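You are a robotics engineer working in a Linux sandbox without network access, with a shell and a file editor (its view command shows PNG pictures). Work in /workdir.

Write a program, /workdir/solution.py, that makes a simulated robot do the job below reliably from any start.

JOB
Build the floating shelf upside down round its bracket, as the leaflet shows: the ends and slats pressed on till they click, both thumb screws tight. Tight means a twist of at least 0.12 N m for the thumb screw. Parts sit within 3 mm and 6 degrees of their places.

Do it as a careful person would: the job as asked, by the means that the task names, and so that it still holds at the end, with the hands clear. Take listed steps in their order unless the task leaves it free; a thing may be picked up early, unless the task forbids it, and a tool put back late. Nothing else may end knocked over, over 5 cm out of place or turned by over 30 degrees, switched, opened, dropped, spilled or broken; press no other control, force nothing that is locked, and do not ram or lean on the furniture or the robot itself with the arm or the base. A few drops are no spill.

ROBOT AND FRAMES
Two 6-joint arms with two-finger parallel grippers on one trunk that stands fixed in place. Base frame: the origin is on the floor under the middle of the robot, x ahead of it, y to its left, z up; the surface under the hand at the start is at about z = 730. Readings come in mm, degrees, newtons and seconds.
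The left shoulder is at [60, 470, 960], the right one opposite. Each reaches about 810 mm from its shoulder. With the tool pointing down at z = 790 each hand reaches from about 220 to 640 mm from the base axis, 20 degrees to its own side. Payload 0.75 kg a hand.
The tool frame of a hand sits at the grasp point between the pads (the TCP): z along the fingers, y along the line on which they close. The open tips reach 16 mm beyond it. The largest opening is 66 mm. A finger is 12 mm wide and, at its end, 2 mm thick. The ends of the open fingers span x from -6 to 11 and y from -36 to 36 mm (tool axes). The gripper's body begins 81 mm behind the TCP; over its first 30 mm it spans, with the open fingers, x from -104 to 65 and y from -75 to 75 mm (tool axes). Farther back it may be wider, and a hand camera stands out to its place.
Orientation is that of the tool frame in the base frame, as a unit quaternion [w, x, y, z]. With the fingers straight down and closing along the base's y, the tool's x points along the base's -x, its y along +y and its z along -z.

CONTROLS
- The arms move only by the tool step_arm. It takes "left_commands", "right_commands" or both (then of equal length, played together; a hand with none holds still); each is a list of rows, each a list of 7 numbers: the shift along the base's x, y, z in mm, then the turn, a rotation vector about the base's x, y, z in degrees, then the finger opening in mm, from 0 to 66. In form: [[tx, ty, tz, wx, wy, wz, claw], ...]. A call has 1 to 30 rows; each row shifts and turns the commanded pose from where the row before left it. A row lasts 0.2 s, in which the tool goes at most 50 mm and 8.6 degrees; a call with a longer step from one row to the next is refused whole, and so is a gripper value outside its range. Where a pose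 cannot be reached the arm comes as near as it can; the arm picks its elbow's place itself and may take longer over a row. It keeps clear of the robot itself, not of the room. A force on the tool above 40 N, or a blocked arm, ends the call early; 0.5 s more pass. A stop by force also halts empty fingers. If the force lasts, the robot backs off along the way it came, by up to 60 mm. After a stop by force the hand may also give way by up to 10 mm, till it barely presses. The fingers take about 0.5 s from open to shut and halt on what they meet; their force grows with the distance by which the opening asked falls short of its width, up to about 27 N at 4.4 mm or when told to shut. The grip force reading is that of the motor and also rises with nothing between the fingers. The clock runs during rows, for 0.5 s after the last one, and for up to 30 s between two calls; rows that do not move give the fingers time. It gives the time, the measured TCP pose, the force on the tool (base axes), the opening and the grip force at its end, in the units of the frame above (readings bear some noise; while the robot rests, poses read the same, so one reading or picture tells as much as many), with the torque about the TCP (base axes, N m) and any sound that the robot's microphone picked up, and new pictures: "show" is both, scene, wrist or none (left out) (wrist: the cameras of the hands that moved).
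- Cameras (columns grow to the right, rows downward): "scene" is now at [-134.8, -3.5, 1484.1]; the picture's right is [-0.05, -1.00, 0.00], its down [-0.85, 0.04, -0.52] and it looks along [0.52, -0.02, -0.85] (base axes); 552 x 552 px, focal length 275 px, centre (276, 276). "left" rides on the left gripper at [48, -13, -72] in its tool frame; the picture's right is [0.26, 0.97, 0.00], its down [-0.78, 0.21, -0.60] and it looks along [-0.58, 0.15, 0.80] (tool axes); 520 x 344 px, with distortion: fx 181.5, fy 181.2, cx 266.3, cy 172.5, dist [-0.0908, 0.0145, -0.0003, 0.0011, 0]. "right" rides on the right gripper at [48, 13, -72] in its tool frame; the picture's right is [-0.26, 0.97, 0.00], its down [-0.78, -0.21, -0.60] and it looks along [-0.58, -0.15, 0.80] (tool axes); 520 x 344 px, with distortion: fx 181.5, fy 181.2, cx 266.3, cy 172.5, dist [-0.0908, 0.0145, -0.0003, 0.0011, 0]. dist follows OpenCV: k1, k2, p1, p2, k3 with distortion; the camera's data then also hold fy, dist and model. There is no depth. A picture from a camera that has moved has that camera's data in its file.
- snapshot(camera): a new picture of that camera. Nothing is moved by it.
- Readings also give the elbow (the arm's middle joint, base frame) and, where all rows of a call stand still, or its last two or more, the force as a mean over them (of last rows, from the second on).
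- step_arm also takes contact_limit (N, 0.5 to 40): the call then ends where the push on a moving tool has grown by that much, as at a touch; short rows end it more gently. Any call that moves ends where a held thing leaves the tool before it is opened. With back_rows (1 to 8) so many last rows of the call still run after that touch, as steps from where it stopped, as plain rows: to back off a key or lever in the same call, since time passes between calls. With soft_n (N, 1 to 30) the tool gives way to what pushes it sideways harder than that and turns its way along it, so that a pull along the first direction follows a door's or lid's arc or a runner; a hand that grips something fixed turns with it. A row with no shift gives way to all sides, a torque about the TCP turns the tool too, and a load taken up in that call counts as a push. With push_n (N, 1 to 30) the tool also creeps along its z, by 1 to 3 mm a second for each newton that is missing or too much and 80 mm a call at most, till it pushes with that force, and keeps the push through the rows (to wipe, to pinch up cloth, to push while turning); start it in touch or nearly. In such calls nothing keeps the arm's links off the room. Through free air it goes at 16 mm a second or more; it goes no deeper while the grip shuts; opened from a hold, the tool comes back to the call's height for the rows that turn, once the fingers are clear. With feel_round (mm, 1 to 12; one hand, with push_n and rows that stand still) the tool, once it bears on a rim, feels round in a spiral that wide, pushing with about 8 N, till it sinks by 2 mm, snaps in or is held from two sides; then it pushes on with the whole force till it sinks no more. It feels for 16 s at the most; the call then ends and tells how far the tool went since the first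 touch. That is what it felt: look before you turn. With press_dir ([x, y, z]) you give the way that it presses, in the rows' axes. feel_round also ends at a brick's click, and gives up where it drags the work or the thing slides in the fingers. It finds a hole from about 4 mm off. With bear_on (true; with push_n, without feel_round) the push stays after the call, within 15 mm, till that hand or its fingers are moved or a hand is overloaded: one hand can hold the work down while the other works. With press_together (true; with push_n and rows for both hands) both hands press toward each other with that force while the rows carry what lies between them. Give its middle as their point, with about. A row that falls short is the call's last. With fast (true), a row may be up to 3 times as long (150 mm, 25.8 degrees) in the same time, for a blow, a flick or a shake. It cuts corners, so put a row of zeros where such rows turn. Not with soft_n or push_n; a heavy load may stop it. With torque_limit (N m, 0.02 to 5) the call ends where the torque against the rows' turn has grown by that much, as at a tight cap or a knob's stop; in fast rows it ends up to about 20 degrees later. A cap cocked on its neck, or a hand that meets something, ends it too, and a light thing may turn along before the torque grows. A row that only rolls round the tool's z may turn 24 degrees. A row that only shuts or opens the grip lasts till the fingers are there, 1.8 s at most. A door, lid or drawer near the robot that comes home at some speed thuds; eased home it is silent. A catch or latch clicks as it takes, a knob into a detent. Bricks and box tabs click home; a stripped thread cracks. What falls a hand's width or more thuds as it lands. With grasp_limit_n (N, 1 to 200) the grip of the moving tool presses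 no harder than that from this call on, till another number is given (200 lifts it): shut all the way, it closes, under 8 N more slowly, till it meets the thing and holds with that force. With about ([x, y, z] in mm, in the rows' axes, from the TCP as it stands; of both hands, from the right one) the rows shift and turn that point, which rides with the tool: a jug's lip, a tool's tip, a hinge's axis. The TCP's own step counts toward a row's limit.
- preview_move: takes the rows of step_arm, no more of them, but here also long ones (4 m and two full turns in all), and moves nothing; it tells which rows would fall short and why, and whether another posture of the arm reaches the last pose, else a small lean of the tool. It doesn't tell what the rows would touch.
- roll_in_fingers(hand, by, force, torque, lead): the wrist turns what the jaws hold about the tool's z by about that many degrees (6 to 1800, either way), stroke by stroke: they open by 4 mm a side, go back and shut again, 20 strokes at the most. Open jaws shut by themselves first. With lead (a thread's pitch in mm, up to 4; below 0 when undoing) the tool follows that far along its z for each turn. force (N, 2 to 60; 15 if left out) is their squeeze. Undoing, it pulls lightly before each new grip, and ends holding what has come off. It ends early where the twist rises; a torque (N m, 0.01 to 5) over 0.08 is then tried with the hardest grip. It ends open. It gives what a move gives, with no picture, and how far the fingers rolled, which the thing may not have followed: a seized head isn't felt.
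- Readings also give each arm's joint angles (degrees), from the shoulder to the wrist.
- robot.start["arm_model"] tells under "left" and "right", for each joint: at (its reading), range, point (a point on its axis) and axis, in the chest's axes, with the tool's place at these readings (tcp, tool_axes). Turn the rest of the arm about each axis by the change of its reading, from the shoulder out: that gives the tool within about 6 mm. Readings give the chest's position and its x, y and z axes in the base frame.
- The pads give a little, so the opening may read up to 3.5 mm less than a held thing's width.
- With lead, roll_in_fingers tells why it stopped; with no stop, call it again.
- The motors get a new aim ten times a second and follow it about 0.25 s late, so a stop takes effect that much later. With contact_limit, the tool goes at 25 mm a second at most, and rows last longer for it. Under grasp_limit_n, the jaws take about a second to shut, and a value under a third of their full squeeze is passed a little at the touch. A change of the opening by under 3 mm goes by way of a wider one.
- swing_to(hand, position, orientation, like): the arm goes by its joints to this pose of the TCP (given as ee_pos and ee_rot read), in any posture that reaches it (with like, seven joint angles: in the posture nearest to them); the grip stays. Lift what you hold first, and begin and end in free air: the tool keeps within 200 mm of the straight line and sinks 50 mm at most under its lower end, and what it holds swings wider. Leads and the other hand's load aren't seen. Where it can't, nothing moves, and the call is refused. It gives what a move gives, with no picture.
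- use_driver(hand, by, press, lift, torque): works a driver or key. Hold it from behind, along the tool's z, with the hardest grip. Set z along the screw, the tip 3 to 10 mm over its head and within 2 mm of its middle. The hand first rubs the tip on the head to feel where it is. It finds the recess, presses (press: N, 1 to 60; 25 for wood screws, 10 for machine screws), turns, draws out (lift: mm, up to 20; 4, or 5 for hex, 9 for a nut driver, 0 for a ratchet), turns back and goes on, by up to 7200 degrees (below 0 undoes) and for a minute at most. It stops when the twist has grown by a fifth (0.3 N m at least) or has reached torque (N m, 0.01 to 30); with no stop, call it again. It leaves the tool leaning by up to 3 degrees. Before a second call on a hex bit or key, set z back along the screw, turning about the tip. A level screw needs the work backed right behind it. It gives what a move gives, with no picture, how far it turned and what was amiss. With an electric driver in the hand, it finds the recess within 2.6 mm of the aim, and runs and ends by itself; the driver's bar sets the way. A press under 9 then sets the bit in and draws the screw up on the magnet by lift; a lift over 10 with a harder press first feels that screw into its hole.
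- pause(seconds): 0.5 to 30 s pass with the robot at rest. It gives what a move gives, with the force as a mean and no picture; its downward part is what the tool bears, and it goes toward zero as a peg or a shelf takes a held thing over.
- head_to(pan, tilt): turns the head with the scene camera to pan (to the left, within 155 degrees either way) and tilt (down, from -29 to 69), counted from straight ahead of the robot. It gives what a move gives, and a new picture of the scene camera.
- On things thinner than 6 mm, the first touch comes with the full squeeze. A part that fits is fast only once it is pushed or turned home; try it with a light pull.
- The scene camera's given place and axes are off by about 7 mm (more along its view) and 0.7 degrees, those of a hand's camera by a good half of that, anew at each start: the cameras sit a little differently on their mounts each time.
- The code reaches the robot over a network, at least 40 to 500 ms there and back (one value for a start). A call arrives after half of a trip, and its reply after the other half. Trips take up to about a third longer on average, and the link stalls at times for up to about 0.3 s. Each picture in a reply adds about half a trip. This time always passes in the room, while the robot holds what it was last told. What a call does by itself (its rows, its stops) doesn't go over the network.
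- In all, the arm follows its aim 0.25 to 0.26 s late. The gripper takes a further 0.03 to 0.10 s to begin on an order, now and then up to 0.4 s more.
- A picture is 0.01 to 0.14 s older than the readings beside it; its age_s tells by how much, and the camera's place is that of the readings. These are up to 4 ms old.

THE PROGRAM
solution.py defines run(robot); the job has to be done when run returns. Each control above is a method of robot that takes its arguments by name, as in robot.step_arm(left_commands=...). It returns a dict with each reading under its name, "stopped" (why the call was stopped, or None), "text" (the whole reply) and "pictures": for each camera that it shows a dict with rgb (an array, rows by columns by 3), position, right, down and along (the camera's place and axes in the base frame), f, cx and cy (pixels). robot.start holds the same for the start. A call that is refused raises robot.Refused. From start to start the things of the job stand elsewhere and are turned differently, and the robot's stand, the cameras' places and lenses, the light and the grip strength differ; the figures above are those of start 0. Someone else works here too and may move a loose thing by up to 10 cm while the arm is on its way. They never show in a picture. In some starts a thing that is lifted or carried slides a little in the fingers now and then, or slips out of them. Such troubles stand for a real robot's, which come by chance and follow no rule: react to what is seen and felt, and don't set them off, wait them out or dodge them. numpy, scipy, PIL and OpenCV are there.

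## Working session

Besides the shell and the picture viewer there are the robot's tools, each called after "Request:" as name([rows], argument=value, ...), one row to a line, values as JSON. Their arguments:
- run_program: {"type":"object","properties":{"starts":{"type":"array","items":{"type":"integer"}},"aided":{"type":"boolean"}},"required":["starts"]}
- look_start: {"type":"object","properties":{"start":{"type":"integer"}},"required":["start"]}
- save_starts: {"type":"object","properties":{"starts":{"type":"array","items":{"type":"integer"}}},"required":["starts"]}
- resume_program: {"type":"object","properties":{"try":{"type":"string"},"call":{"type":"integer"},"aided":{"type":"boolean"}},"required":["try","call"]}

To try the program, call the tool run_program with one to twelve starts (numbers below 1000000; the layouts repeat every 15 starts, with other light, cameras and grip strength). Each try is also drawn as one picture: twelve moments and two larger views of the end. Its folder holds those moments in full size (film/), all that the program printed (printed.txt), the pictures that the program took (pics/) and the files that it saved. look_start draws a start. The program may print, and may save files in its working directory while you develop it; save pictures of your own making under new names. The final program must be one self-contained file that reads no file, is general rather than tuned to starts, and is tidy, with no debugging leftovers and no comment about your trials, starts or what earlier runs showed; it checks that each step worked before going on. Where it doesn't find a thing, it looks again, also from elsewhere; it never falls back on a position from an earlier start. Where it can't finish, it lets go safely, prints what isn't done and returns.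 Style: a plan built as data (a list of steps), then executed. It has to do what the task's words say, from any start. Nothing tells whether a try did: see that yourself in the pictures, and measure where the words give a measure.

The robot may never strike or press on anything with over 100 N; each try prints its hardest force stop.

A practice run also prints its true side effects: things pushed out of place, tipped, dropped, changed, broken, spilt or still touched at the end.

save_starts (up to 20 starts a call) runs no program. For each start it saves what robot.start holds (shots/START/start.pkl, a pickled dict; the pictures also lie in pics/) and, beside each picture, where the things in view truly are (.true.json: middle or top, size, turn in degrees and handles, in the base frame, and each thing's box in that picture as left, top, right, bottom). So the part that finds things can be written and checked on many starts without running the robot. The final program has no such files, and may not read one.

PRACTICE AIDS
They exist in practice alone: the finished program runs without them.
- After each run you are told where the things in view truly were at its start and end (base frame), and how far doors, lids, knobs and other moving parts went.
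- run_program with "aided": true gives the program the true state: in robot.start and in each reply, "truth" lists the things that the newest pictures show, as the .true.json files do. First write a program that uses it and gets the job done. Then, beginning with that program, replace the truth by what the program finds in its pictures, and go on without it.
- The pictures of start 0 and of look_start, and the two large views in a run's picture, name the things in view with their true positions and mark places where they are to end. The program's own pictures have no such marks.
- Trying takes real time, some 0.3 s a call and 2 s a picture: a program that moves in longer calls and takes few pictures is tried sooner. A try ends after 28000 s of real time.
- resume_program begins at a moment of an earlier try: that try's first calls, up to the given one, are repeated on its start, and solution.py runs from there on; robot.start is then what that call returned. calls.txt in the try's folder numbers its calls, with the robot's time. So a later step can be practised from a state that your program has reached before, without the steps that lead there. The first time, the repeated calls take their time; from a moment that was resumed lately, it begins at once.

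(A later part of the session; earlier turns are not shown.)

Request:
run_program(starts=[1,9,12], aided=true)

```text
start 1: the program crashed; ended at 564 s after 381 calls; force stops 0; side effects: none; picture: runs/023_start1/film.png
truly, at the start (base frame, mm): notched rib middle [415.0, 118.0, 757.0], turned 180.0 degrees; notched rib middle [324.0, 368.0, 757.0], turned -90.0 degrees; notched rib middle [305.0, 402.0, 757.0], turned -91.0 degrees; long spar middle [425.0, 265.0, 755.0], turned 0.0 degrees; wall bracket middle [323.0, 50.0, 754.0], turned -90.0 degrees; shelf end piece middle [318.0, 329.0, 758.0], turned -90.0 degrees; shelf end piece middle [465.0, 395.0, 758.0], turned -88.0 degrees; plain slat middle [425.0, -288.0, 754.0], turned 0.0 degrees; drilled slat middle [425.0, -198.0, 754.0], turned 0.0 degrees; thumb screw middle [414.0, 232.0, 754.0], turned 92.0 degrees; thumb screw middle [513.0, 439.0, 754.0], turned -55.0 degrees; floating shelf parts board middle [425.0, 50.0, 746.0], turned -90.0 degrees; shelf top panel middle [524.0, 50.0, 763.0], turned -90.0 degrees; floating shelf leaflet middle [752.0, 94.0, 863.0], turned -96.0 degrees
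truly, at the end (base frame, mm): notched rib middle [437.0, -38.0, 762.0], turned -93.0 degrees; notched rib middle [443.0, 82.0, 762.0], turned 87.0 degrees; notched rib middle [440.0, 22.0, 762.0], turned 87.0 degrees; long spar middle [440.0, 22.0, 765.0], turned 87.0 degrees; wall bracket middle [323.0, 50.0, 754.0], turned -90.0 degrees; shelf end piece middle [432.0, -141.0, 768.0], turned -93.0 degrees; shelf end piece middle [448.0, 185.0, 768.0], turned -93.0 degrees; plain slat middle [425.0, -288.0, 754.0], turned 0.0 degrees; drilled slat middle [425.0, -198.0, 754.0], turned 0.0 degrees; thumb screw middle [414.0, 232.0, 754.0], turned 92.0 degrees; thumb screw middle [513.0, 439.0, 754.0], turned -55.0 degrees; floating shelf parts board middle [425.0, 50.0, 746.0], turned -90.0 degrees; shelf top panel middle [444.0, 22.0, 763.0], turned -93.0 degrees; floating shelf leaflet middle [752.0, 94.0, 863.0], turned -96.0 degrees; finial collar middle [520.0, -525.0, 735.0], turned -90.0 degrees; round foot middle [520.0, -445.0, 739.0], turned -90.0 degrees
Traceback (most recent call last):
  File "solution.py", line 1411, in run
    bench=first_stage(robot)
  File "solution.py", line 1386, in first_stage
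    for y in DOWELS: fit_part(bench,'end',shift(-4,y,10),seat_end)
                     ~~~~~~~~^^^^^^^^^^^^^^^^^^^^^^^^^^^^^^^^^^^^^
  File "solution.py", line 1371, in fit_part
    arm,s=fetch(bench,name,seat,lift_=lift_)
          ~~~~~^^^^^^^^^^^^^^^^^^^^^^^^^^^^^
  File "solution.py", line 1361, in fetch
    parts=[p for p in bench.parts if p.name==name and p.on is None]; goals=[Stop(bench,parts[0],panel.pose@s,1,lift_) for s in seats]
                                                                                       ~~~~~^^^
IndexError: list index out of range

start 9: the program crashed; ended at 641 s after 453 calls; force stops 0; side effects: fs spar is still touched; picture: runs/023_start9/film.png
truly, at the start (base frame, mm): notched rib middle [311.0, 85.0, 757.0], turned 92.0 degrees; notched rib middle [324.0, 218.0, 757.0], turned -90.0 degrees; notched rib middle [555.0, 297.0, 757.0], turned 93.0 degrees; long spar middle [425.0, 115.0, 755.0], turned 0.0 degrees; wall bracket middle [323.0, -100.0, 754.0], turned -90.0 degrees; shelf end piece middle [415.0, -144.0, 758.0], turned -157.0 degrees; shelf end piece middle [474.0, 195.0, 758.0], turned -76.0 degrees; plain slat middle [425.0, -438.0, 754.0], turned 0.0 degrees; drilled slat middle [425.0, -348.0, 754.0], turned 0.0 degrees; thumb screw middle [609.0, 181.0, 745.0], turned 46.0 degrees; thumb screw middle [604.0, 126.0, 745.0], turned 119.0 degrees; floating shelf parts board middle [425.0, -100.0, 746.0], turned -90.0 degrees; shelf top panel middle [524.0, -100.0, 763.0], turned -90.0 degrees
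truly, at the end (base frame, mm): notched rib middle [443.0, -127.0, 762.0], turned 89.0 degrees; notched rib middle [443.0, -67.0, 762.0], turned 89.0 degrees; notched rib middle [444.0, -7.0, 762.0], turned 89.0 degrees; long spar middle [436.0, -77.0, 797.0], turned 90.0 degrees; wall bracket middle [323.0, -100.0, 754.0], turned -90.0 degrees; shelf end piece middle [315.0, -116.0, 758.0], turned -180.0 degrees; shelf end piece middle [474.0, 195.0, 758.0], turned -76.0 degrees; plain slat middle [425.0, -438.0, 754.0], turned 0.0 degrees; drilled slat middle [425.0, -348.0, 754.0], turned 0.0 degrees; thumb screw middle [604.0, 126.0, 745.0], turned 119.0 degrees; shelf top panel middle [447.0, -67.0, 763.0], turned -91.0 degrees; floating shelf parts board middle [425.0, -100.0, 746.0], turned -90.0 degrees; floating shelf leaflet middle [762.0, -81.0, 863.0], turned -88.0 degrees
Traceback (most recent call last):
  File "solution.py", line 1411, in run
    bench=first_stage(robot)
  File "solution.py", line 1385, in first_stage
    fit_part(bench,'spar',shift(-4,0,10)@turn(Z,90),seat_spar); save(bench,'spar')
    ~~~~~~~~^^^^^^^^^^^^^^^^^^^^^^^^^^^^^^^^^^^^^^^^^^^^^^^^^^
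  File "solution.py", line 1372, in fit_part
    if how(Seating(bench,arm,s)): return
       ~~~^^^^^^^^^^^^^^^^^^^^^^
  File "solution.py", line 1265, in seat_spar
    raise Trouble("the spar's notches did not take the ribs")
<run_path>.Trouble: the spar's notches did not take the ribs

start 12: the program crashed; ended at 506 s after 363 calls; force stops 0; side effects: fs spar is still touched; picture: runs/023_start12/film.png
truly, at the start (base frame, mm): notched rib middle [370.0, 220.0, 757.0], turned -87.0 degrees; notched rib middle [374.0, 268.0, 757.0], turned -90.0 degrees; notched rib middle [378.0, 316.0, 757.0], turned -93.0 degrees; long spar middle [475.0, 165.0, 755.0], turned 0.0 degrees; wall bracket middle [373.0, -50.0, 754.0], turned -90.0 degrees; shelf end piece middle [515.0, 235.0, 758.0], turned -92.0 degrees; shelf end piece middle [515.0, 295.0, 758.0], turned -88.0 degrees; plain slat middle [475.0, -388.0, 754.0], turned 0.0 degrees; drilled slat middle [475.0, -298.0, 754.0], turned 0.0 degrees; thumb screw middle [500.0, 348.0, 754.0], turned 158.0 degrees; thumb screw middle [576.0, 342.0, 754.0], turned -126.0 degrees; floating shelf parts board middle [475.0, -50.0, 746.0], turned -90.0 degrees; shelf top panel middle [574.0, -50.0, 763.0], turned -90.0 degrees
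truly, at the end (base frame, mm): notched rib middle [492.0, -93.0, 762.0], turned -92.0 degrees; notched rib middle [494.0, -34.0, 762.0], turned 88.0 degrees; notched rib middle [497.0, 26.0, 762.0], turned 88.0 degrees; long spar middle [488.0, -38.0, 800.0], turned -92.0 degrees; wall bracket middle [373.0, -50.0, 754.0], turned -90.0 degrees; shelf end piece middle [515.0, 235.0, 758.0], turned -92.0 degrees; shelf end piece middle [515.0, 295.0, 758.0], turned -88.0 degrees; plain slat middle [475.0, -388.0, 754.0], turned 0.0 degrees; drilled slat middle [475.0, -298.0, 754.0], turned 0.0 degrees; thumb screw middle [500.0, 348.0, 754.0], turned 158.0 degrees; thumb screw middle [576.0, 342.0, 754.0], turned -126.0 degrees; shelf top panel middle [498.0, -34.0, 763.0], turned -92.0 degrees; floating shelf parts board middle [475.0, -50.0, 746.0], turned -90.0 degrees; floating shelf leaflet middle [796.0, 38.0, 863.0], turned -97.0 degrees; round foot middle [570.0, -545.0, 739.0], turned -90.0 degrees; finial collar middle [570.0, -625.0, 735.0], turned -90.0 degrees
Traceback (most recent call last):
  File "solution.py", line 1411, in run
    bench=first_stage(robot)
  File "solution.py", line 1385, in first_stage
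    fit_part(bench,'spar',shift(-4,0,10)@turn(Z,90),seat_spar); save(bench,'spar')
    ~~~~~~~~^^^^^^^^^^^^^^^^^^^^^^^^^^^^^^^^^^^^^^^^^^^^^^^^^^
  File "solution.py", line 1372, in fit_part
    if how(Seating(bench,arm,s)): return
       ~~~^^^^^^^^^^^^^^^^^^^^^^
  File "solution.py", line 1265, in seat_spar
    raise Trouble("the spar's notches did not take the ribs")
<run_path>.Trouble: the spar's notches did not take the ribs
```

```bash
cd /workdir; grep -h "FINAL\|hover\|snap" runs/023_start{1,9,12}/dev.txt | cut -c1-170; echo; awk '/PICK spar/{f=1} f' runs/023_start1/dev.txt | head -42 | cut -c1-200
```

```text
[163 c112] hover [-1.65 -2.26 10.83] [-2.21 -1.73 14.48]
[190 c130] FINAL rib [0.12 -1.09 -1.07 -1.66 -0.58 -0.04] worst [0.27 1.12 1.75] (np.float64(0.6967769556375651), 88)
[223 c150] hover [-1.74 -2.19 10.83] [-3.67 -2.95 9.8]
[237 c161] FINAL rib [2.21 1.63 0.96 2. -2.08 0.3] worst [2.28 1.85 2.91] (np.float64(0.8170575482044333), 136)
[259 c179] hover [-1.71 -2.21 10.83] [-1.45 -3.27 10.74]
[275 c191] FINAL rib [-0.01 1.34 -0.87 1.67 -0.18 -0.06] worst [0.14 1.4 1.21] (np.float64(0.840850669696894), 110)
[305 c209] hover [-1.88 -2.08 10.83] [-1.86 -2.4 10.87]
[320 c221] FINAL rib [-0.29 0.07 -1.16 -0.41 -0.77 -0.43] worst [0.84 0.69 1.86] (np.float64(0.7515146978930956), 111)
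[348 c238] hover [0. -5. 35.] [-1.29 -5.56 32.66]
[379 c261] FINAL spar [-0.03 1.38 -0.38 2.49 -0.11 -0.16] worst [1.81 0.11 0.94] (np.float64(0.9206655954511387), 164)
[461 c308] hover [-2.21 -1.72 10.21] [-3.52 -2.89 10.84]
[468 c312]  >> step_arm None heard: snap
[476 c320] FINAL end [-0.36 1.53 -0.06 2.3 0.54 -0.41] worst [0.41 1.93 0.9] (np.float64(0.9235380832365513), 121)
[506 c339] hover [-2.19 -1.74 10.21] [-1.9 -1.34 10.43]
[513 c343]  >> step_arm None heard: snap
[519 c350] FINAL end [-0.16 2.72 -0.04 3.56 -0.86 -0.46] worst [0.75 3.2 1.35] (np.float64(0.9125137487935939), 114)
[546 c368] hover [-2.19 -1.75 10.21] [-1.43 -1.61 10.88]
[563 c381] FINAL end [-0.79 0.13 -0.67 -0.01 1.11 -0.47] worst [0.86 0.59 1.76] (np.float64(0.8140368389746658), 144)
[180 c112] hover [-2.05 -1.91 10.83] [-2.85 -3.4 9.77]
[196 c124] FINAL rib [-0.46 -0.78 -0.74 -1.21 0.57 0.] worst [0.46 0.79 1.35] (np.float64(0.9085238919467745), 108)
[285 c170] hover [-1.88 -2.07 10.83] [-0.41 -0.96 12.32]
[301 c182] FINAL rib [-0.38 -0.52 -0.62 -1.37 0.35 0.14] worst [0.39 0.63 1.06] (np.float64(0.9036089061512939), 112)
[337 c202] hover [-1.78 -2.16 10.83] [-0.63 -4.3 9.79]
[354 c214] FINAL rib [-0.08 0.66 -0.51 0.98 0.22 -0.02] worst [0.08 0.68 0.8] (np.float64(0.8255729091912638), 124)
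[384 c232] hover [0. -5. 35.] [-1.92 -7.63 32.51]
[416 c255] FINAL spar [-0.36 -1.47 -0.29 -2.86 1.01 0.18] worst [1.89 0.41 3.29] (np.float64(0.8833327721656448), 149)
[448 c277] hover [0. -5. 35.] [-0.72 -5.06 35.16]
[150 c90] hover [-2.05 -1.91 10.83] [-2.71 -3.64 11.89]
[172 c105] FINAL rib [0.13 0.82 -0.61 2.06 0.49 -0.15] worst [0.46 0.94 1.26] (np.float64(0.843549740210303), 111)
[206 c123] hover [-1.91 -2.05 10.83] [-1.53 -0.73 13.3]
[225 c136] FINAL rib [-0.02 1.05 -0.36 0.98 -0.2 -0.16] worst [0.17 1.18 0.63] (np.float64(0.8399526215061809), 98)
[259 c155] hover [-2.05 -1.91 10.83] [-2.58 -1. 12.85]
[277 c168] FINAL rib [0.01 0.07 -0.53 0.01 -0.19 -0.25] worst [0.14 0.28 0.69] (np.float64(0.8671724071713041), 102)
[309 c187] hover [0. -5. 35.] [-1.16 -4.66 36.06]

[320 c221] PICK spar 1.82 left [35.18 0. 27.24 -0. -170. -0.]
[328 c223]  look 55 l 0.2s [-0.2 -0.3 0.3 -0.1 -0.1 0.1] spar:0.78/210[0.7 -0.6 0. 0. 0. -0.5] E[-1. -0.1 0.] t0.0/0
[330 c225]  look 56 l 0.2s [-0.1 -0.4 -0.1 0.1 0. 0.1] 
[338 c231]  look 57 l 0.2s [-0.3 0.1 -0. -0. -0.1 -0.] spar:0.59/204[0.1 -0.1 -0. -0.2 -0.2 0.1] E[-1. 0.8 -0.3] t0.5/0
[342 c233]  look 58 l 0.4s [-0.3 0.1 -0.9 0.2 -0. 0.1] panel:0.73/166[-0.2 0. 0. 0. 0. 0.] E[-1.6 -0. -0.1] t0.0/0 spar:0.57/212[-0.1 0.1 -0. 0.3 0.1 0.3] E[-2. -0.9 0.8] t2.9/3
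[345 c235]  look 59 l 0.2s [-0. -0. -0.1 0.1 0.1 0.1] spar:0.56/211[0.1 -0. -0.1 0. -0. 0.] E[-1.9 -0.6 1.2] t0.1/0
[346 c237]  look 60 l 0.3s [-0. 0.1 0.2 0.1 0. 0.] spar:0.59/213[-0.1 0. -0. 0. 0. 0.] E[-1.2 -0.7 1.7] t0.2/0
[348 c238] hover [0. -5. 35.] [-1.29 -5.56 32.66]
[349 c239]  bear (np.float64(0.0), -5) 2.50 [-0.21 -5.64 29.56 0.15 -0.03 -0.1] s(439,25,794)y92t0
[350 c240]  bear (np.float64(0.0), -5) 2.50 [-0.9 -6.17 26.22 0.32 -0.21 0.06] s(438,25,790)y92t1
[351 c241]  bear (np.float64(0.0), -5) 2.50 [-0.37 -6.41 23.66 0.23 -0.13 -0.08] s(438,25,788)y92t0
[352 c242]  bear (0, -4.5) 4 [-0.71 -9.46 16.68 2.92 -0.33 -0.02] s(436,25,781)y92t3
[353 c243]  bear (0, -4.5) 4 [0.09 -8.28 15.49 2.77 -0.16 0.] s(436,24,780)y92t3
[354 c244]  bear [-0. -3.5] 3 [0.17 -7.67 15.53 2.51 -0.23 -0.14] s(437,24,780)y92t3
[356 c245]  bear [-0. -2.7] 3.00 [0.9 -6.16 15.41 2.28 0.19 -0.19] s(438,24,780)y92t2
[358 c246]  bear [-0. -1.9] 3.00 [0.75 -5.53 15.79 2.27 0.02 -0.28] s(439,24,780)y92t3
[360 c247]  bear [-0. -1.1] 3.00 [0.77 -5.04 15.59 2.28 0.02 -0.11] s(439,24,780)y92t2
[361 c248]  bear [-0. -0.3] 3.00 [1.09 -4.6 15.49 2.28 0.03 -0.2] s(440,23,780)y92t3
[363 c249]  bear [0. 0.5] 3.00 [1.23 -4.18 15.27 2.43 -0.14 -0.3] s(440,23,780)y92t3
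[365 c250]  bear [0. 1.3] 3.00 [1.02 -2.92 15.1 2.28 0.19 -0.28] s(442,24,780)y91t3
[367 c251]  bear [0. 2.1] 3.00 [-0.67 -1.24 11.14 2.46 -0.14 0.04] s(443,25,777)y92t3
[369 c252]  bear [0. 2.9] 4.50 [-2.09 -1.56 2.69 2.03 -0.38 -0.05] s(443,26,768)y92t2
[370 c253]  bear [0. 3.7] 4.50 [-0.5 -0.17 -0.04 1.08 -0.18 0.07] s(444,25,765)y92t1
[372 c254]  bear [0. 3.7] 4.50 [0.7 0.93 0.22 0.36 0.25 -0.01] s(445,24,765)y92t0
[374 c255]  bear (0, np.float64(0.9288344624990827)) 6 [0.74 1.01 0.34 0.06 0.59 0.12] s(445,24,765)y92t0
[375 c256]  bear [0.74 1.01] 1 [0.72 0.58 0.08 0.05 0.1 0.03] s(445,24,765)y92t0
[379 c260]  look 61 l 0.6s [0.1 0.2 -0.1 0. -0.1 0.1] panel:0.65/250[0.1 -0.1 0. 0. 0. -0.2] E[-1.6 -1.1 -0.1] t0.0/0
[379 c261]  look 62 l 0.3s [0.2 0.1 -0.1 -0. -0. 0.] spar:0.92/164[-0. 1.4 -0.4 2.5 -0.1 -0.2] E[-3.5 -0.1 -0.5] t2.5/0
[379 c261] FINAL spar [-0.03 1.38 -0.38 2.49 -0.11 -0.16] worst [1.81 0.11 0.94] (np.float64(0.9206655954511387), 164)
[379 c261] SAVED spar call 261
[379 c261] VIA end 3.31 left [313. 50. 739.] 90.00 11.13
[397 c264]  look 63 l 0.2s [0.5 0.3 -0.1 0. -0.1 0.2] end:0.87/111[-0.2 0.1 0. 0. 0. -0.4] E[-0.7 0.6 -0.8] t0.0/0
[399 c266]  look 64 l 0.2s [0.6 0.1 0.1 -0. -0. 0.1] 
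[407 c273]  look 65 l 0.3s [0.2 0.4 -0.1 0. 0. -0.] end:0.78/166[-0.1 0.3 0.3 0.4 0.2 -0.2] E[-1.2 1.4 -0.5] t0.5/1
[411 c275]  look 66 l 0.2s [-0.3 -0.3 0.1 0.1 -0.1 0.1] end:0.86/164[-0. 0. 0. -0.2 -0.1 0.] E[-2. -0. -0.7] t2.4/3
[413 c277]  look 67 l 0.2s [-0. -0.2 -0.1 0. -0. 0.] end:0.85/165[0. -0. -0. -0. -0. 0.] E[-1.4 -0.1 -0.4] t0.8/1
[415 c279]  look 68 l 0.3s [0. -0.1 -0.3 -0.1 0. -0.] end:0.83/166[0. 0. 0. 0.1 -0. 0.] E[-1.8 -0.3 0.5] t0.1/0
[423 c286]  look 69 l 0.3s [-0.2 -0. 0.3 -0. -0.2 0.] end:0.84/158[-0. -0.2 0. 0. 0. -0.] E[-1.1 0.2 -0.8] t0.0/0
[423 c286] PICK end 0.65 right [-27.18 0. 27.24 179.32 0. 15.69]
[433 c290]  look 70 r 0.3s [-0.2 -0.3 -0.3 0. 0.4 -0.1] end:0.93/107[-0.6 -0.3 0. 0. 0. 0.1] E[-0.9 -0.4 -0.8] t0.0/0
[435 c292]  look 71 r 0.2s [-0.1 0.4 -0.1 -0. 0.1 -0.1] 
[445 c300]  look 72 r 0.3s [0. -0.3 0. 0. 0.1 -0.] end:0.76/170[1.1 0.4 0.1 0.2 -0. 0.3] E[-1.4 -0.7 -0.3] t0.6/1
```

```bash
cd /workdir; for s in 9 12; do awk '/PICK spar/{f=1} f' runs/023_start$s/dev.txt | head -36 | cut -c1-220; echo; done
```

```text
[354 c214] PICK spar 3.91 left [31.05 0. 28.54 175.73 0. -38.96]
[363 c217]  look 55 l 0.3s [0.1 0.5 0. -0. -0.1 0.] spar:0.93/97[-0.4 0.3 0. 0. 0. -0.1] E[-0.4 -0.5 0.] t0.0/0
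[365 c219]  look 56 l 0.2s [-0.2 -0. 0.1 0.1 -0.1 -0.1] 
[373 c225]  look 57 l 0.3s [0. 0.1 -0.2 0. 0.1 0.] spar:0.71/128[-0.1 0.1 0.1 0.5 0.3 -0.2] E[-0.2 0. -0.3] t0.6/0
[378 c227]  look 58 l 0.4s [-0.2 -0.5 -0.8 0. 0.1 0.1] panel:0.70/179[0.5 0.4 0. 0. 0. 0.1] E[-1.3 -0.3 0.4] t0.0/0 spar:0.66/124[0. -0. -0.1 -0.3 -0. 0.] E[-1.7 -1. 0.3] t1.9/2
[381 c229]  look 59 l 0.3s [-0.1 -0.3 -0.1 0.1 -0. 0.] spar:0.75/126[-0. -0. -0.1 -0. -0. 0.] E[-2.3 -0.4 0.5] t0.8/1
[382 c231]  look 60 l 0.3s [0.2 -0. 0.3 -0. -0.1 0.] spar:0.81/127[-0. 0. -0.1 0. 0. -0.] E[-2.5 -0.2 0.3] t0.3/0
[384 c232] hover [0. -5. 35.] [-1.92 -7.63 32.51]
[385 c233]  bear (np.float64(0.0), -5) 2.50 [-1.33 -8.91 28.27 0.39 -0.2 -0.23] s(433,-65,794)y89t0
[386 c234]  bear (np.float64(0.0), -5) 2.50 [-1.87 -8.4 22.85 0.41 -0.2 -0.06] s(434,-65,788)y89t1
[387 c235]  bear (0, -4.5) 4 [-0.68 -9.68 17.09 2.57 -0. -0.04] s(433,-66,782)y89t2
[388 c236]  bear (0, -4.5) 4 [-0.62 -10.26 14.82 2.79 -0.1 -0.16] s(432,-66,780)y89t3
[390 c237]  bear [-0. -3.5] 3 [0.28 -7.61 14.47 2.45 0. 0.15] s(435,-67,780)y90t2
[392 c238]  bear [-0. -2.7] 3.00 [1.28 -6.38 14.4 2.36 0.06 0.09] s(436,-68,780)y89t2
[393 c239]  bear [-0. -1.9] 3.00 [1.41 -5.86 14.46 2.26 0.16 0.03] s(437,-68,780)y89t2
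[395 c240]  bear [-0. -1.1] 3.00 [1.23 -5.26 14.6 2.3 0.24 -0.15] s(437,-68,780)y89t2
[397 c241]  bear [-0. -0.3] 3.00 [1.58 -4.49 14.15 2.34 0.16 -0.33] s(438,-68,780)y89t3
[399 c242]  bear [0. 0.5] 3.00 [1.9 -3.47 14.09 2.3 0.24 -0.15] s(439,-68,780)y89t3
[401 c243]  bear [0. 1.3] 3.00 [1.9 -3.17 13.99 2.3 0.24 -0.15] s(439,-68,780)y89t3
[403 c244]  bear [0. 2.1] 3.00 [-0.5 -1.37 7.88 2.53 -0.26 0.13] s(441,-66,774)y89t3
[405 c245]  bear [0. 2.9] 4.50 [-1.81 -0.98 -1.01 1.89 -0.36 -0.04] s(441,-65,765)y89t2
[406 c246]  bear [0. 3.7] 4.50 [0.75 2.11 -0.68 0.77 0.39 -0.2] s(444,-67,765)y89t0
[408 c247]  bear [0. 4.5] 4.50 [0.84 2.29 -0.79 0.12 0.37 -0.13] s(444,-67,765)y89t0
[410 c248]  bear (0, np.float64(2.2896193443788775)) 6 [0.88 2.39 -0.74 -0.1 0.46 0.] s(444,-67,765)y89t0
[411 c249]  bear [0.88 2.39] 1 [0.81 2.31 -0.84 -0.08 0.29 0.08] s(444,-67,765)y89t0
[416 c253]  look 61 l 0.6s [-0.1 -0.3 -0.8 -0.1 0.1 -0.] panel:0.55/256[2.6 0.5 0. 0. 0. 0.1] E[-0.7 0.1 0.4] t0.0/0
[416 c254]  look 62 l 0.4s [-0.1 0. -0.4 -0.1 -0. -0.] panel:0.55/260[0.3 -0.4 0. 0. 0. 0.3] E[-0.8 0.3 0.4] t0.0/0
[416 c255]  look 63 l 0.2s [-0.2 -0. -0.3 -0.1 -0.1 -0.] spar:0.88/149[-0.4 -1.5 -0.3 -2.9 1. 0.2] E[-1.3 0.4 0.1] t3.0/0
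[416 c255] FINAL spar [-0.36 -1.47 -0.29 -2.86 1.01 0.18] worst [1.89 0.41 3.29] (np.float64(0.8833327721656448), 149)
[416 c255] PICK spar 1.64 right [-28.29 0. 28.46 0. 170. 0.]
[428 c259]  look 64 r 0.3s [-0.1 0.4 -0.9 0. 0.2 0.1] spar:0.72/153[3.6 -0.5 0. 0. 0. -0.6] E[-0.8 4. 0.1] t3.0/0
[430 c261]  look 65 r 0.2s [0.1 -0.1 -0.2 -0. 0. 0.] 
[440 c269]  look 66 r 0.2s [-0. -0.1 -0.3 -0. 0.1 -0.] spar:0.56/188[0.1 0.1 0.5 0.5 -0.6 0.1] E[-1.7 4.4 0.5] t1.9/1
[442 c271]  look 67 r 0.4s [-0.1 0.3 -0.3 -0. -0. -0.] panel:0.67/206[-0.2 -0.2 0. 0. 0. 0.4] E[-1.7 -1.2 0.4] t0.0/0 spar:0.61/184[0. 0.1 0.1 0.1 -0.2 0.] E[-2. 4.6 1.1] t0.4/1
[442 c272]  look 68 r 0.4s [-0. 0.1 -0.1 0. -0. 0.] panel:0.68/207[-0. -0. 0. 0. 0. -0.3] E[-1.8 -1.1 0.4] t0.0/0 spar:0.63/186[-0.1 -0. 0. 0. 0. -0.] E[-2.1 4.6 1.2] t0.5/1
[445 c274]  look 69 r 0.2s [0.2 -0.2 0.6 0.1 0. -0.] spar:0.65/182[-0. 0. -0. -0. 0. 0.] E[-1.4 4.4 1.5] t0.4/1

[277 c168] PICK spar 4.61 left [-91.42 0. 26.43 177.78 0. 28.16]
[282 c171]  look 41 l 0.2s [-1.1 -0.9 -0.1 0.1 -0.2 0.2] spar:0.58/178[-5.3 -0.8 0. 0. 0. -0.8] E[-7.6 -0.5 0.] t0.0/0
[284 c173]  look 42 l 0.2s [-0.2 0. 0.1 -0.1 -0. 0.] 
[292 c179]  look 43 l 0.3s [-0.3 -0.3 -0.2 -0.1 -0.1 -0.] spar:0.55/170[0. -0.1 0. 0.4 -0.1 0.1] E[-7.6 0.4 -0.1] t0.2/0
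[303 c182]  look 44 l 0.4s [0.2 0. -0.5 0. -0.1 0.1] panel:0.75/205[-0.2 -0.5 0. 0. 0. 0.] E[-1.9 -1.3 -0.2] t0.0/0 spar:0.59/171[-0.2 0.3 -0.4 -0.4 0.3 0.2] E[-1.6 6.5 3.2] t2.5/3
[305 c184]  look 45 l 0.3s [0. 0.1 0.2 0.1 -0. 0.1] spar:0.52/170[-0.1 -0. -0.3 -0.1 0.1 0.] E[-1.6 6.4 3.1] t1.4/3
[307 c186]  look 46 l 0.3s [0.2 -0. -0.1 0. 0. 0.] spar:0.57/171[-0.1 -0. -0.3 -0.1 0.2 0.] E[-1.6 6.7 2.7] t0.2/2
[309 c187] hover [0. -5. 35.] [-1.16 -4.66 36.06]
[310 c188]  bear (np.float64(0.0), -5) 2.50 [0.76 -3.36 35.54 0.54 -0.36 0.18] s(490,-41,798)y-92t1
[311 c189]  bear (np.float64(0.0), -5) 3.50 [-0.24 -4.87 33.65 0.14 -0.09 0.13] s(489,-41,797)y-92t1
[312 c190]  bear (np.float64(0.0), -5) 3.50 [-0.39 -5.84 31.8 -0.01 -0.11 0.02] s(489,-40,797)y-92t0
[313 c191]  bear (np.float64(0.0), -5) 3.50 [-0.3 -5.84 31.7 -0.01 -0.11 0.02] s(488,-40,797)y-92t0
[317 c194]  bear (np.float64(0.7), -5) 2.50 [-0.41 -6.13 32.06 -0.01 -0.1 -0.05] s(488,-40,797)y-92t0
[318 c195]  bear (np.float64(0.7), -5) 3.50 [-0.32 -6.03 31.76 -0.01 -0.1 -0.05] s(488,-40,796)y-92t0
[321 c198]  bear (np.float64(-0.7), -5) 2.50 [-1.49 -6.69 35.61 -0.03 0.05 0.04] s(487,-39,800)y-92t0
[322 c199]  bear (np.float64(-0.7), -5) 3.50 [-2.01 -6.98 34.09 -0.11 0.12 0.03] s(487,-39,799)y-92t0
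[323 c200]  bear (np.float64(-0.7), -5) 3.50 [-2.11 -7.09 33.8 -0.11 0.12 0.03] s(487,-39,798)y-92t0
[325 c202]  look 47 l 0.4s [0.1 -0. -0.2 0. -0. 0.] panel:0.72/215[-0. -0.2 0. 0. 0. -0.1] E[-2.1 -1.6 -0.2] t0.0/0 spar:0.55/172[-0.1 0. -0.2 0.1 0.1 -0.] E[-1.9 6.6 0.3] t0.3/0
[328 c204]  bear (np.float64(0.0), -5) 2.50 [-0.73 -6.39 36.29 -0.25 0.13 0.1] s(487,-40,801)y-92t0
[329 c205]  bear (np.float64(0.0), -5) 2.50 [-1.06 -6.27 34.69 -0.16 0.19 0.03] s(488,-40,799)y-92t0
[330 c206]  bear (np.float64(0.0), -5) 2.50 [-1.79 -6.45 32.55 -0.26 0.28 0.1] s(487,-39,797)y-92t0
[331 c207]  bear (np.float64(0.0), -5) 2.50 [-0.35 -4.99 33.13 0.23 -0.06 0.09] s(489,-40,798)y-92t0
[332 c208]  bear (np.float64(0.0), -5) 3.50 [-0.4 -6.1 31.96 -0.12 -0.06 0.2] s(488,-40,797)y-92t0
[333 c209]  bear (np.float64(0.0), -5) 3.50 [-0.36 -6.66 32. -0.15 -0.14 -0.14] s(487,-40,797)y-93t0
[337 c212]  bear (np.float64(1.4), -5) 2.50 [-0.11 -7.69 35.19 -0.06 0.28 -0.17] s(486,-41,799)y-93t0
[338 c213]  bear (np.float64(1.4), -5) 2.50 [0.04 -7.67 32.48 -0.3 0.36 -0.21] s(486,-41,797)y-93t0
[339 c214]  bear (np.float64(1.4), -5) 2.50 [-0.02 -7.41 31.71 -0.41 0.28 -0.07] s(486,-41,797)y-93t0
[340 c215]  bear (np.float64(1.4), -5) 3.50 [0.78 -5.9 31.55 -0.01 0.03 -0.] s(487,-42,797)y-93t0
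[343 c218]  bear (np.float64(-1.4), -5) 2.50 [-2.31 -5.92 32.63 -0. 0.35 -0.15] s(487,-39,798)y-93t0
[345 c219]  bear (np.float64(-1.4), -5) 3.50 [-2.3 -6.03 31.23 -0. 0.35 -0.15] s(487,-39,797)y-93t0
[346 c220]  bear (np.float64(-1.4), -5) 3.50 [-2.06 -5.58 31.25 0.07 0.26 -0.14] s(488,-39,797)y-93t0
[347 c222]  look 48 l 0.6s [0.3 -0.2 -0.5 0. 0. 0.1] panel:0.70/214[0. 0.2 0. 0. 0. 0.2] E[-2. -1.4 -0.2] t0.0/0 spar:0.57/169[-0. -0.5 -0.1 0. -0. -0.3] E[-1.4 7.3 -0.6] t0.2/0
[350 c224]  bear (np.float64(0.4), -5) 2.50 [-1.73 -7.11 33.55 -0.37 0.32 -0.06] s(487,-39,798)y-92t0
[351 c225]  bear (np.float64(0.4), -5) 2.50 [-0.87 -6.28 31.93 -0.37 0.32 -0.05] s(488,-40,797)y-92t0
[352 c226]  bear (np.float64(0.4), -5) 2.50 [-0.35 -5.2 32.11 -0.15 0.06 0.06] s(489,-41,797)y-92t0
[353 c227]  bear (np.float64(0.4), -5) 3.50 [0.12 -4.79 32.2 -0.18 -0.27 0.21] s(489,-41,797)y-92t1
```

```bash
cd /workdir && ls && wc -l src/*.py dev/*.py && ls runs | tail -20
```

```text
dev
pics
runs
shots
solution.py
src
start0
   107 src/a_math.py
   122 src/b_shapes.py
    35 src/c_parts.py
   244 src/d_vision.py
    61 src/e_kinematics.py
   157 src/f_arm.py
   117 src/g_scene.py
   169 src/h_planning.py
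   116 src/j_handling.py
   131 src/k_seating.py
    32 dev/base0.py
     5 dev/build.py
    28 dev/common.py
    16 dev/fing0.py
    19 dev/fing1.py
    38 dev/fing2.py
    24 dev/geo0.py
    11 dev/geo1.py
    12 dev/geo2.py
    15 dev/geo3.py
    52 dev/hooks.py
    17 dev/id0.py
    12 dev/id1.py
    15 dev/kin0.py
     9 dev/kin1.py
     8 dev/kin2.py
    46 dev/kin3.py
    83 dev/lib.py
    19 dev/mont.py
    23 dev/ov0.py
     4 dev/show0.py
     9 dev/t.py
    31 dev/x1.py
    50 dev/x10.py
    25 dev/x11.py
    29 dev/x12.py
    31 dev/x13.py
    24 dev/x14.py
    21 dev/x2.py
    15 dev/x3.py
    11 dev/x4.py
    11 dev/x5.py
    49 dev/x6.py
    16 dev/x7.py
    19 dev/x8.py
    39 dev/x9.py
  2127 total
014_start1
014_start2
014_start3
015_start0
015_start1
015_start2
016_start0
016_start1
016_start30
016_start31
017_start0
017_start1
018_start1
019_start1
020_start1
021_start1
022_start1
023_start1
023_start12
023_start9
```

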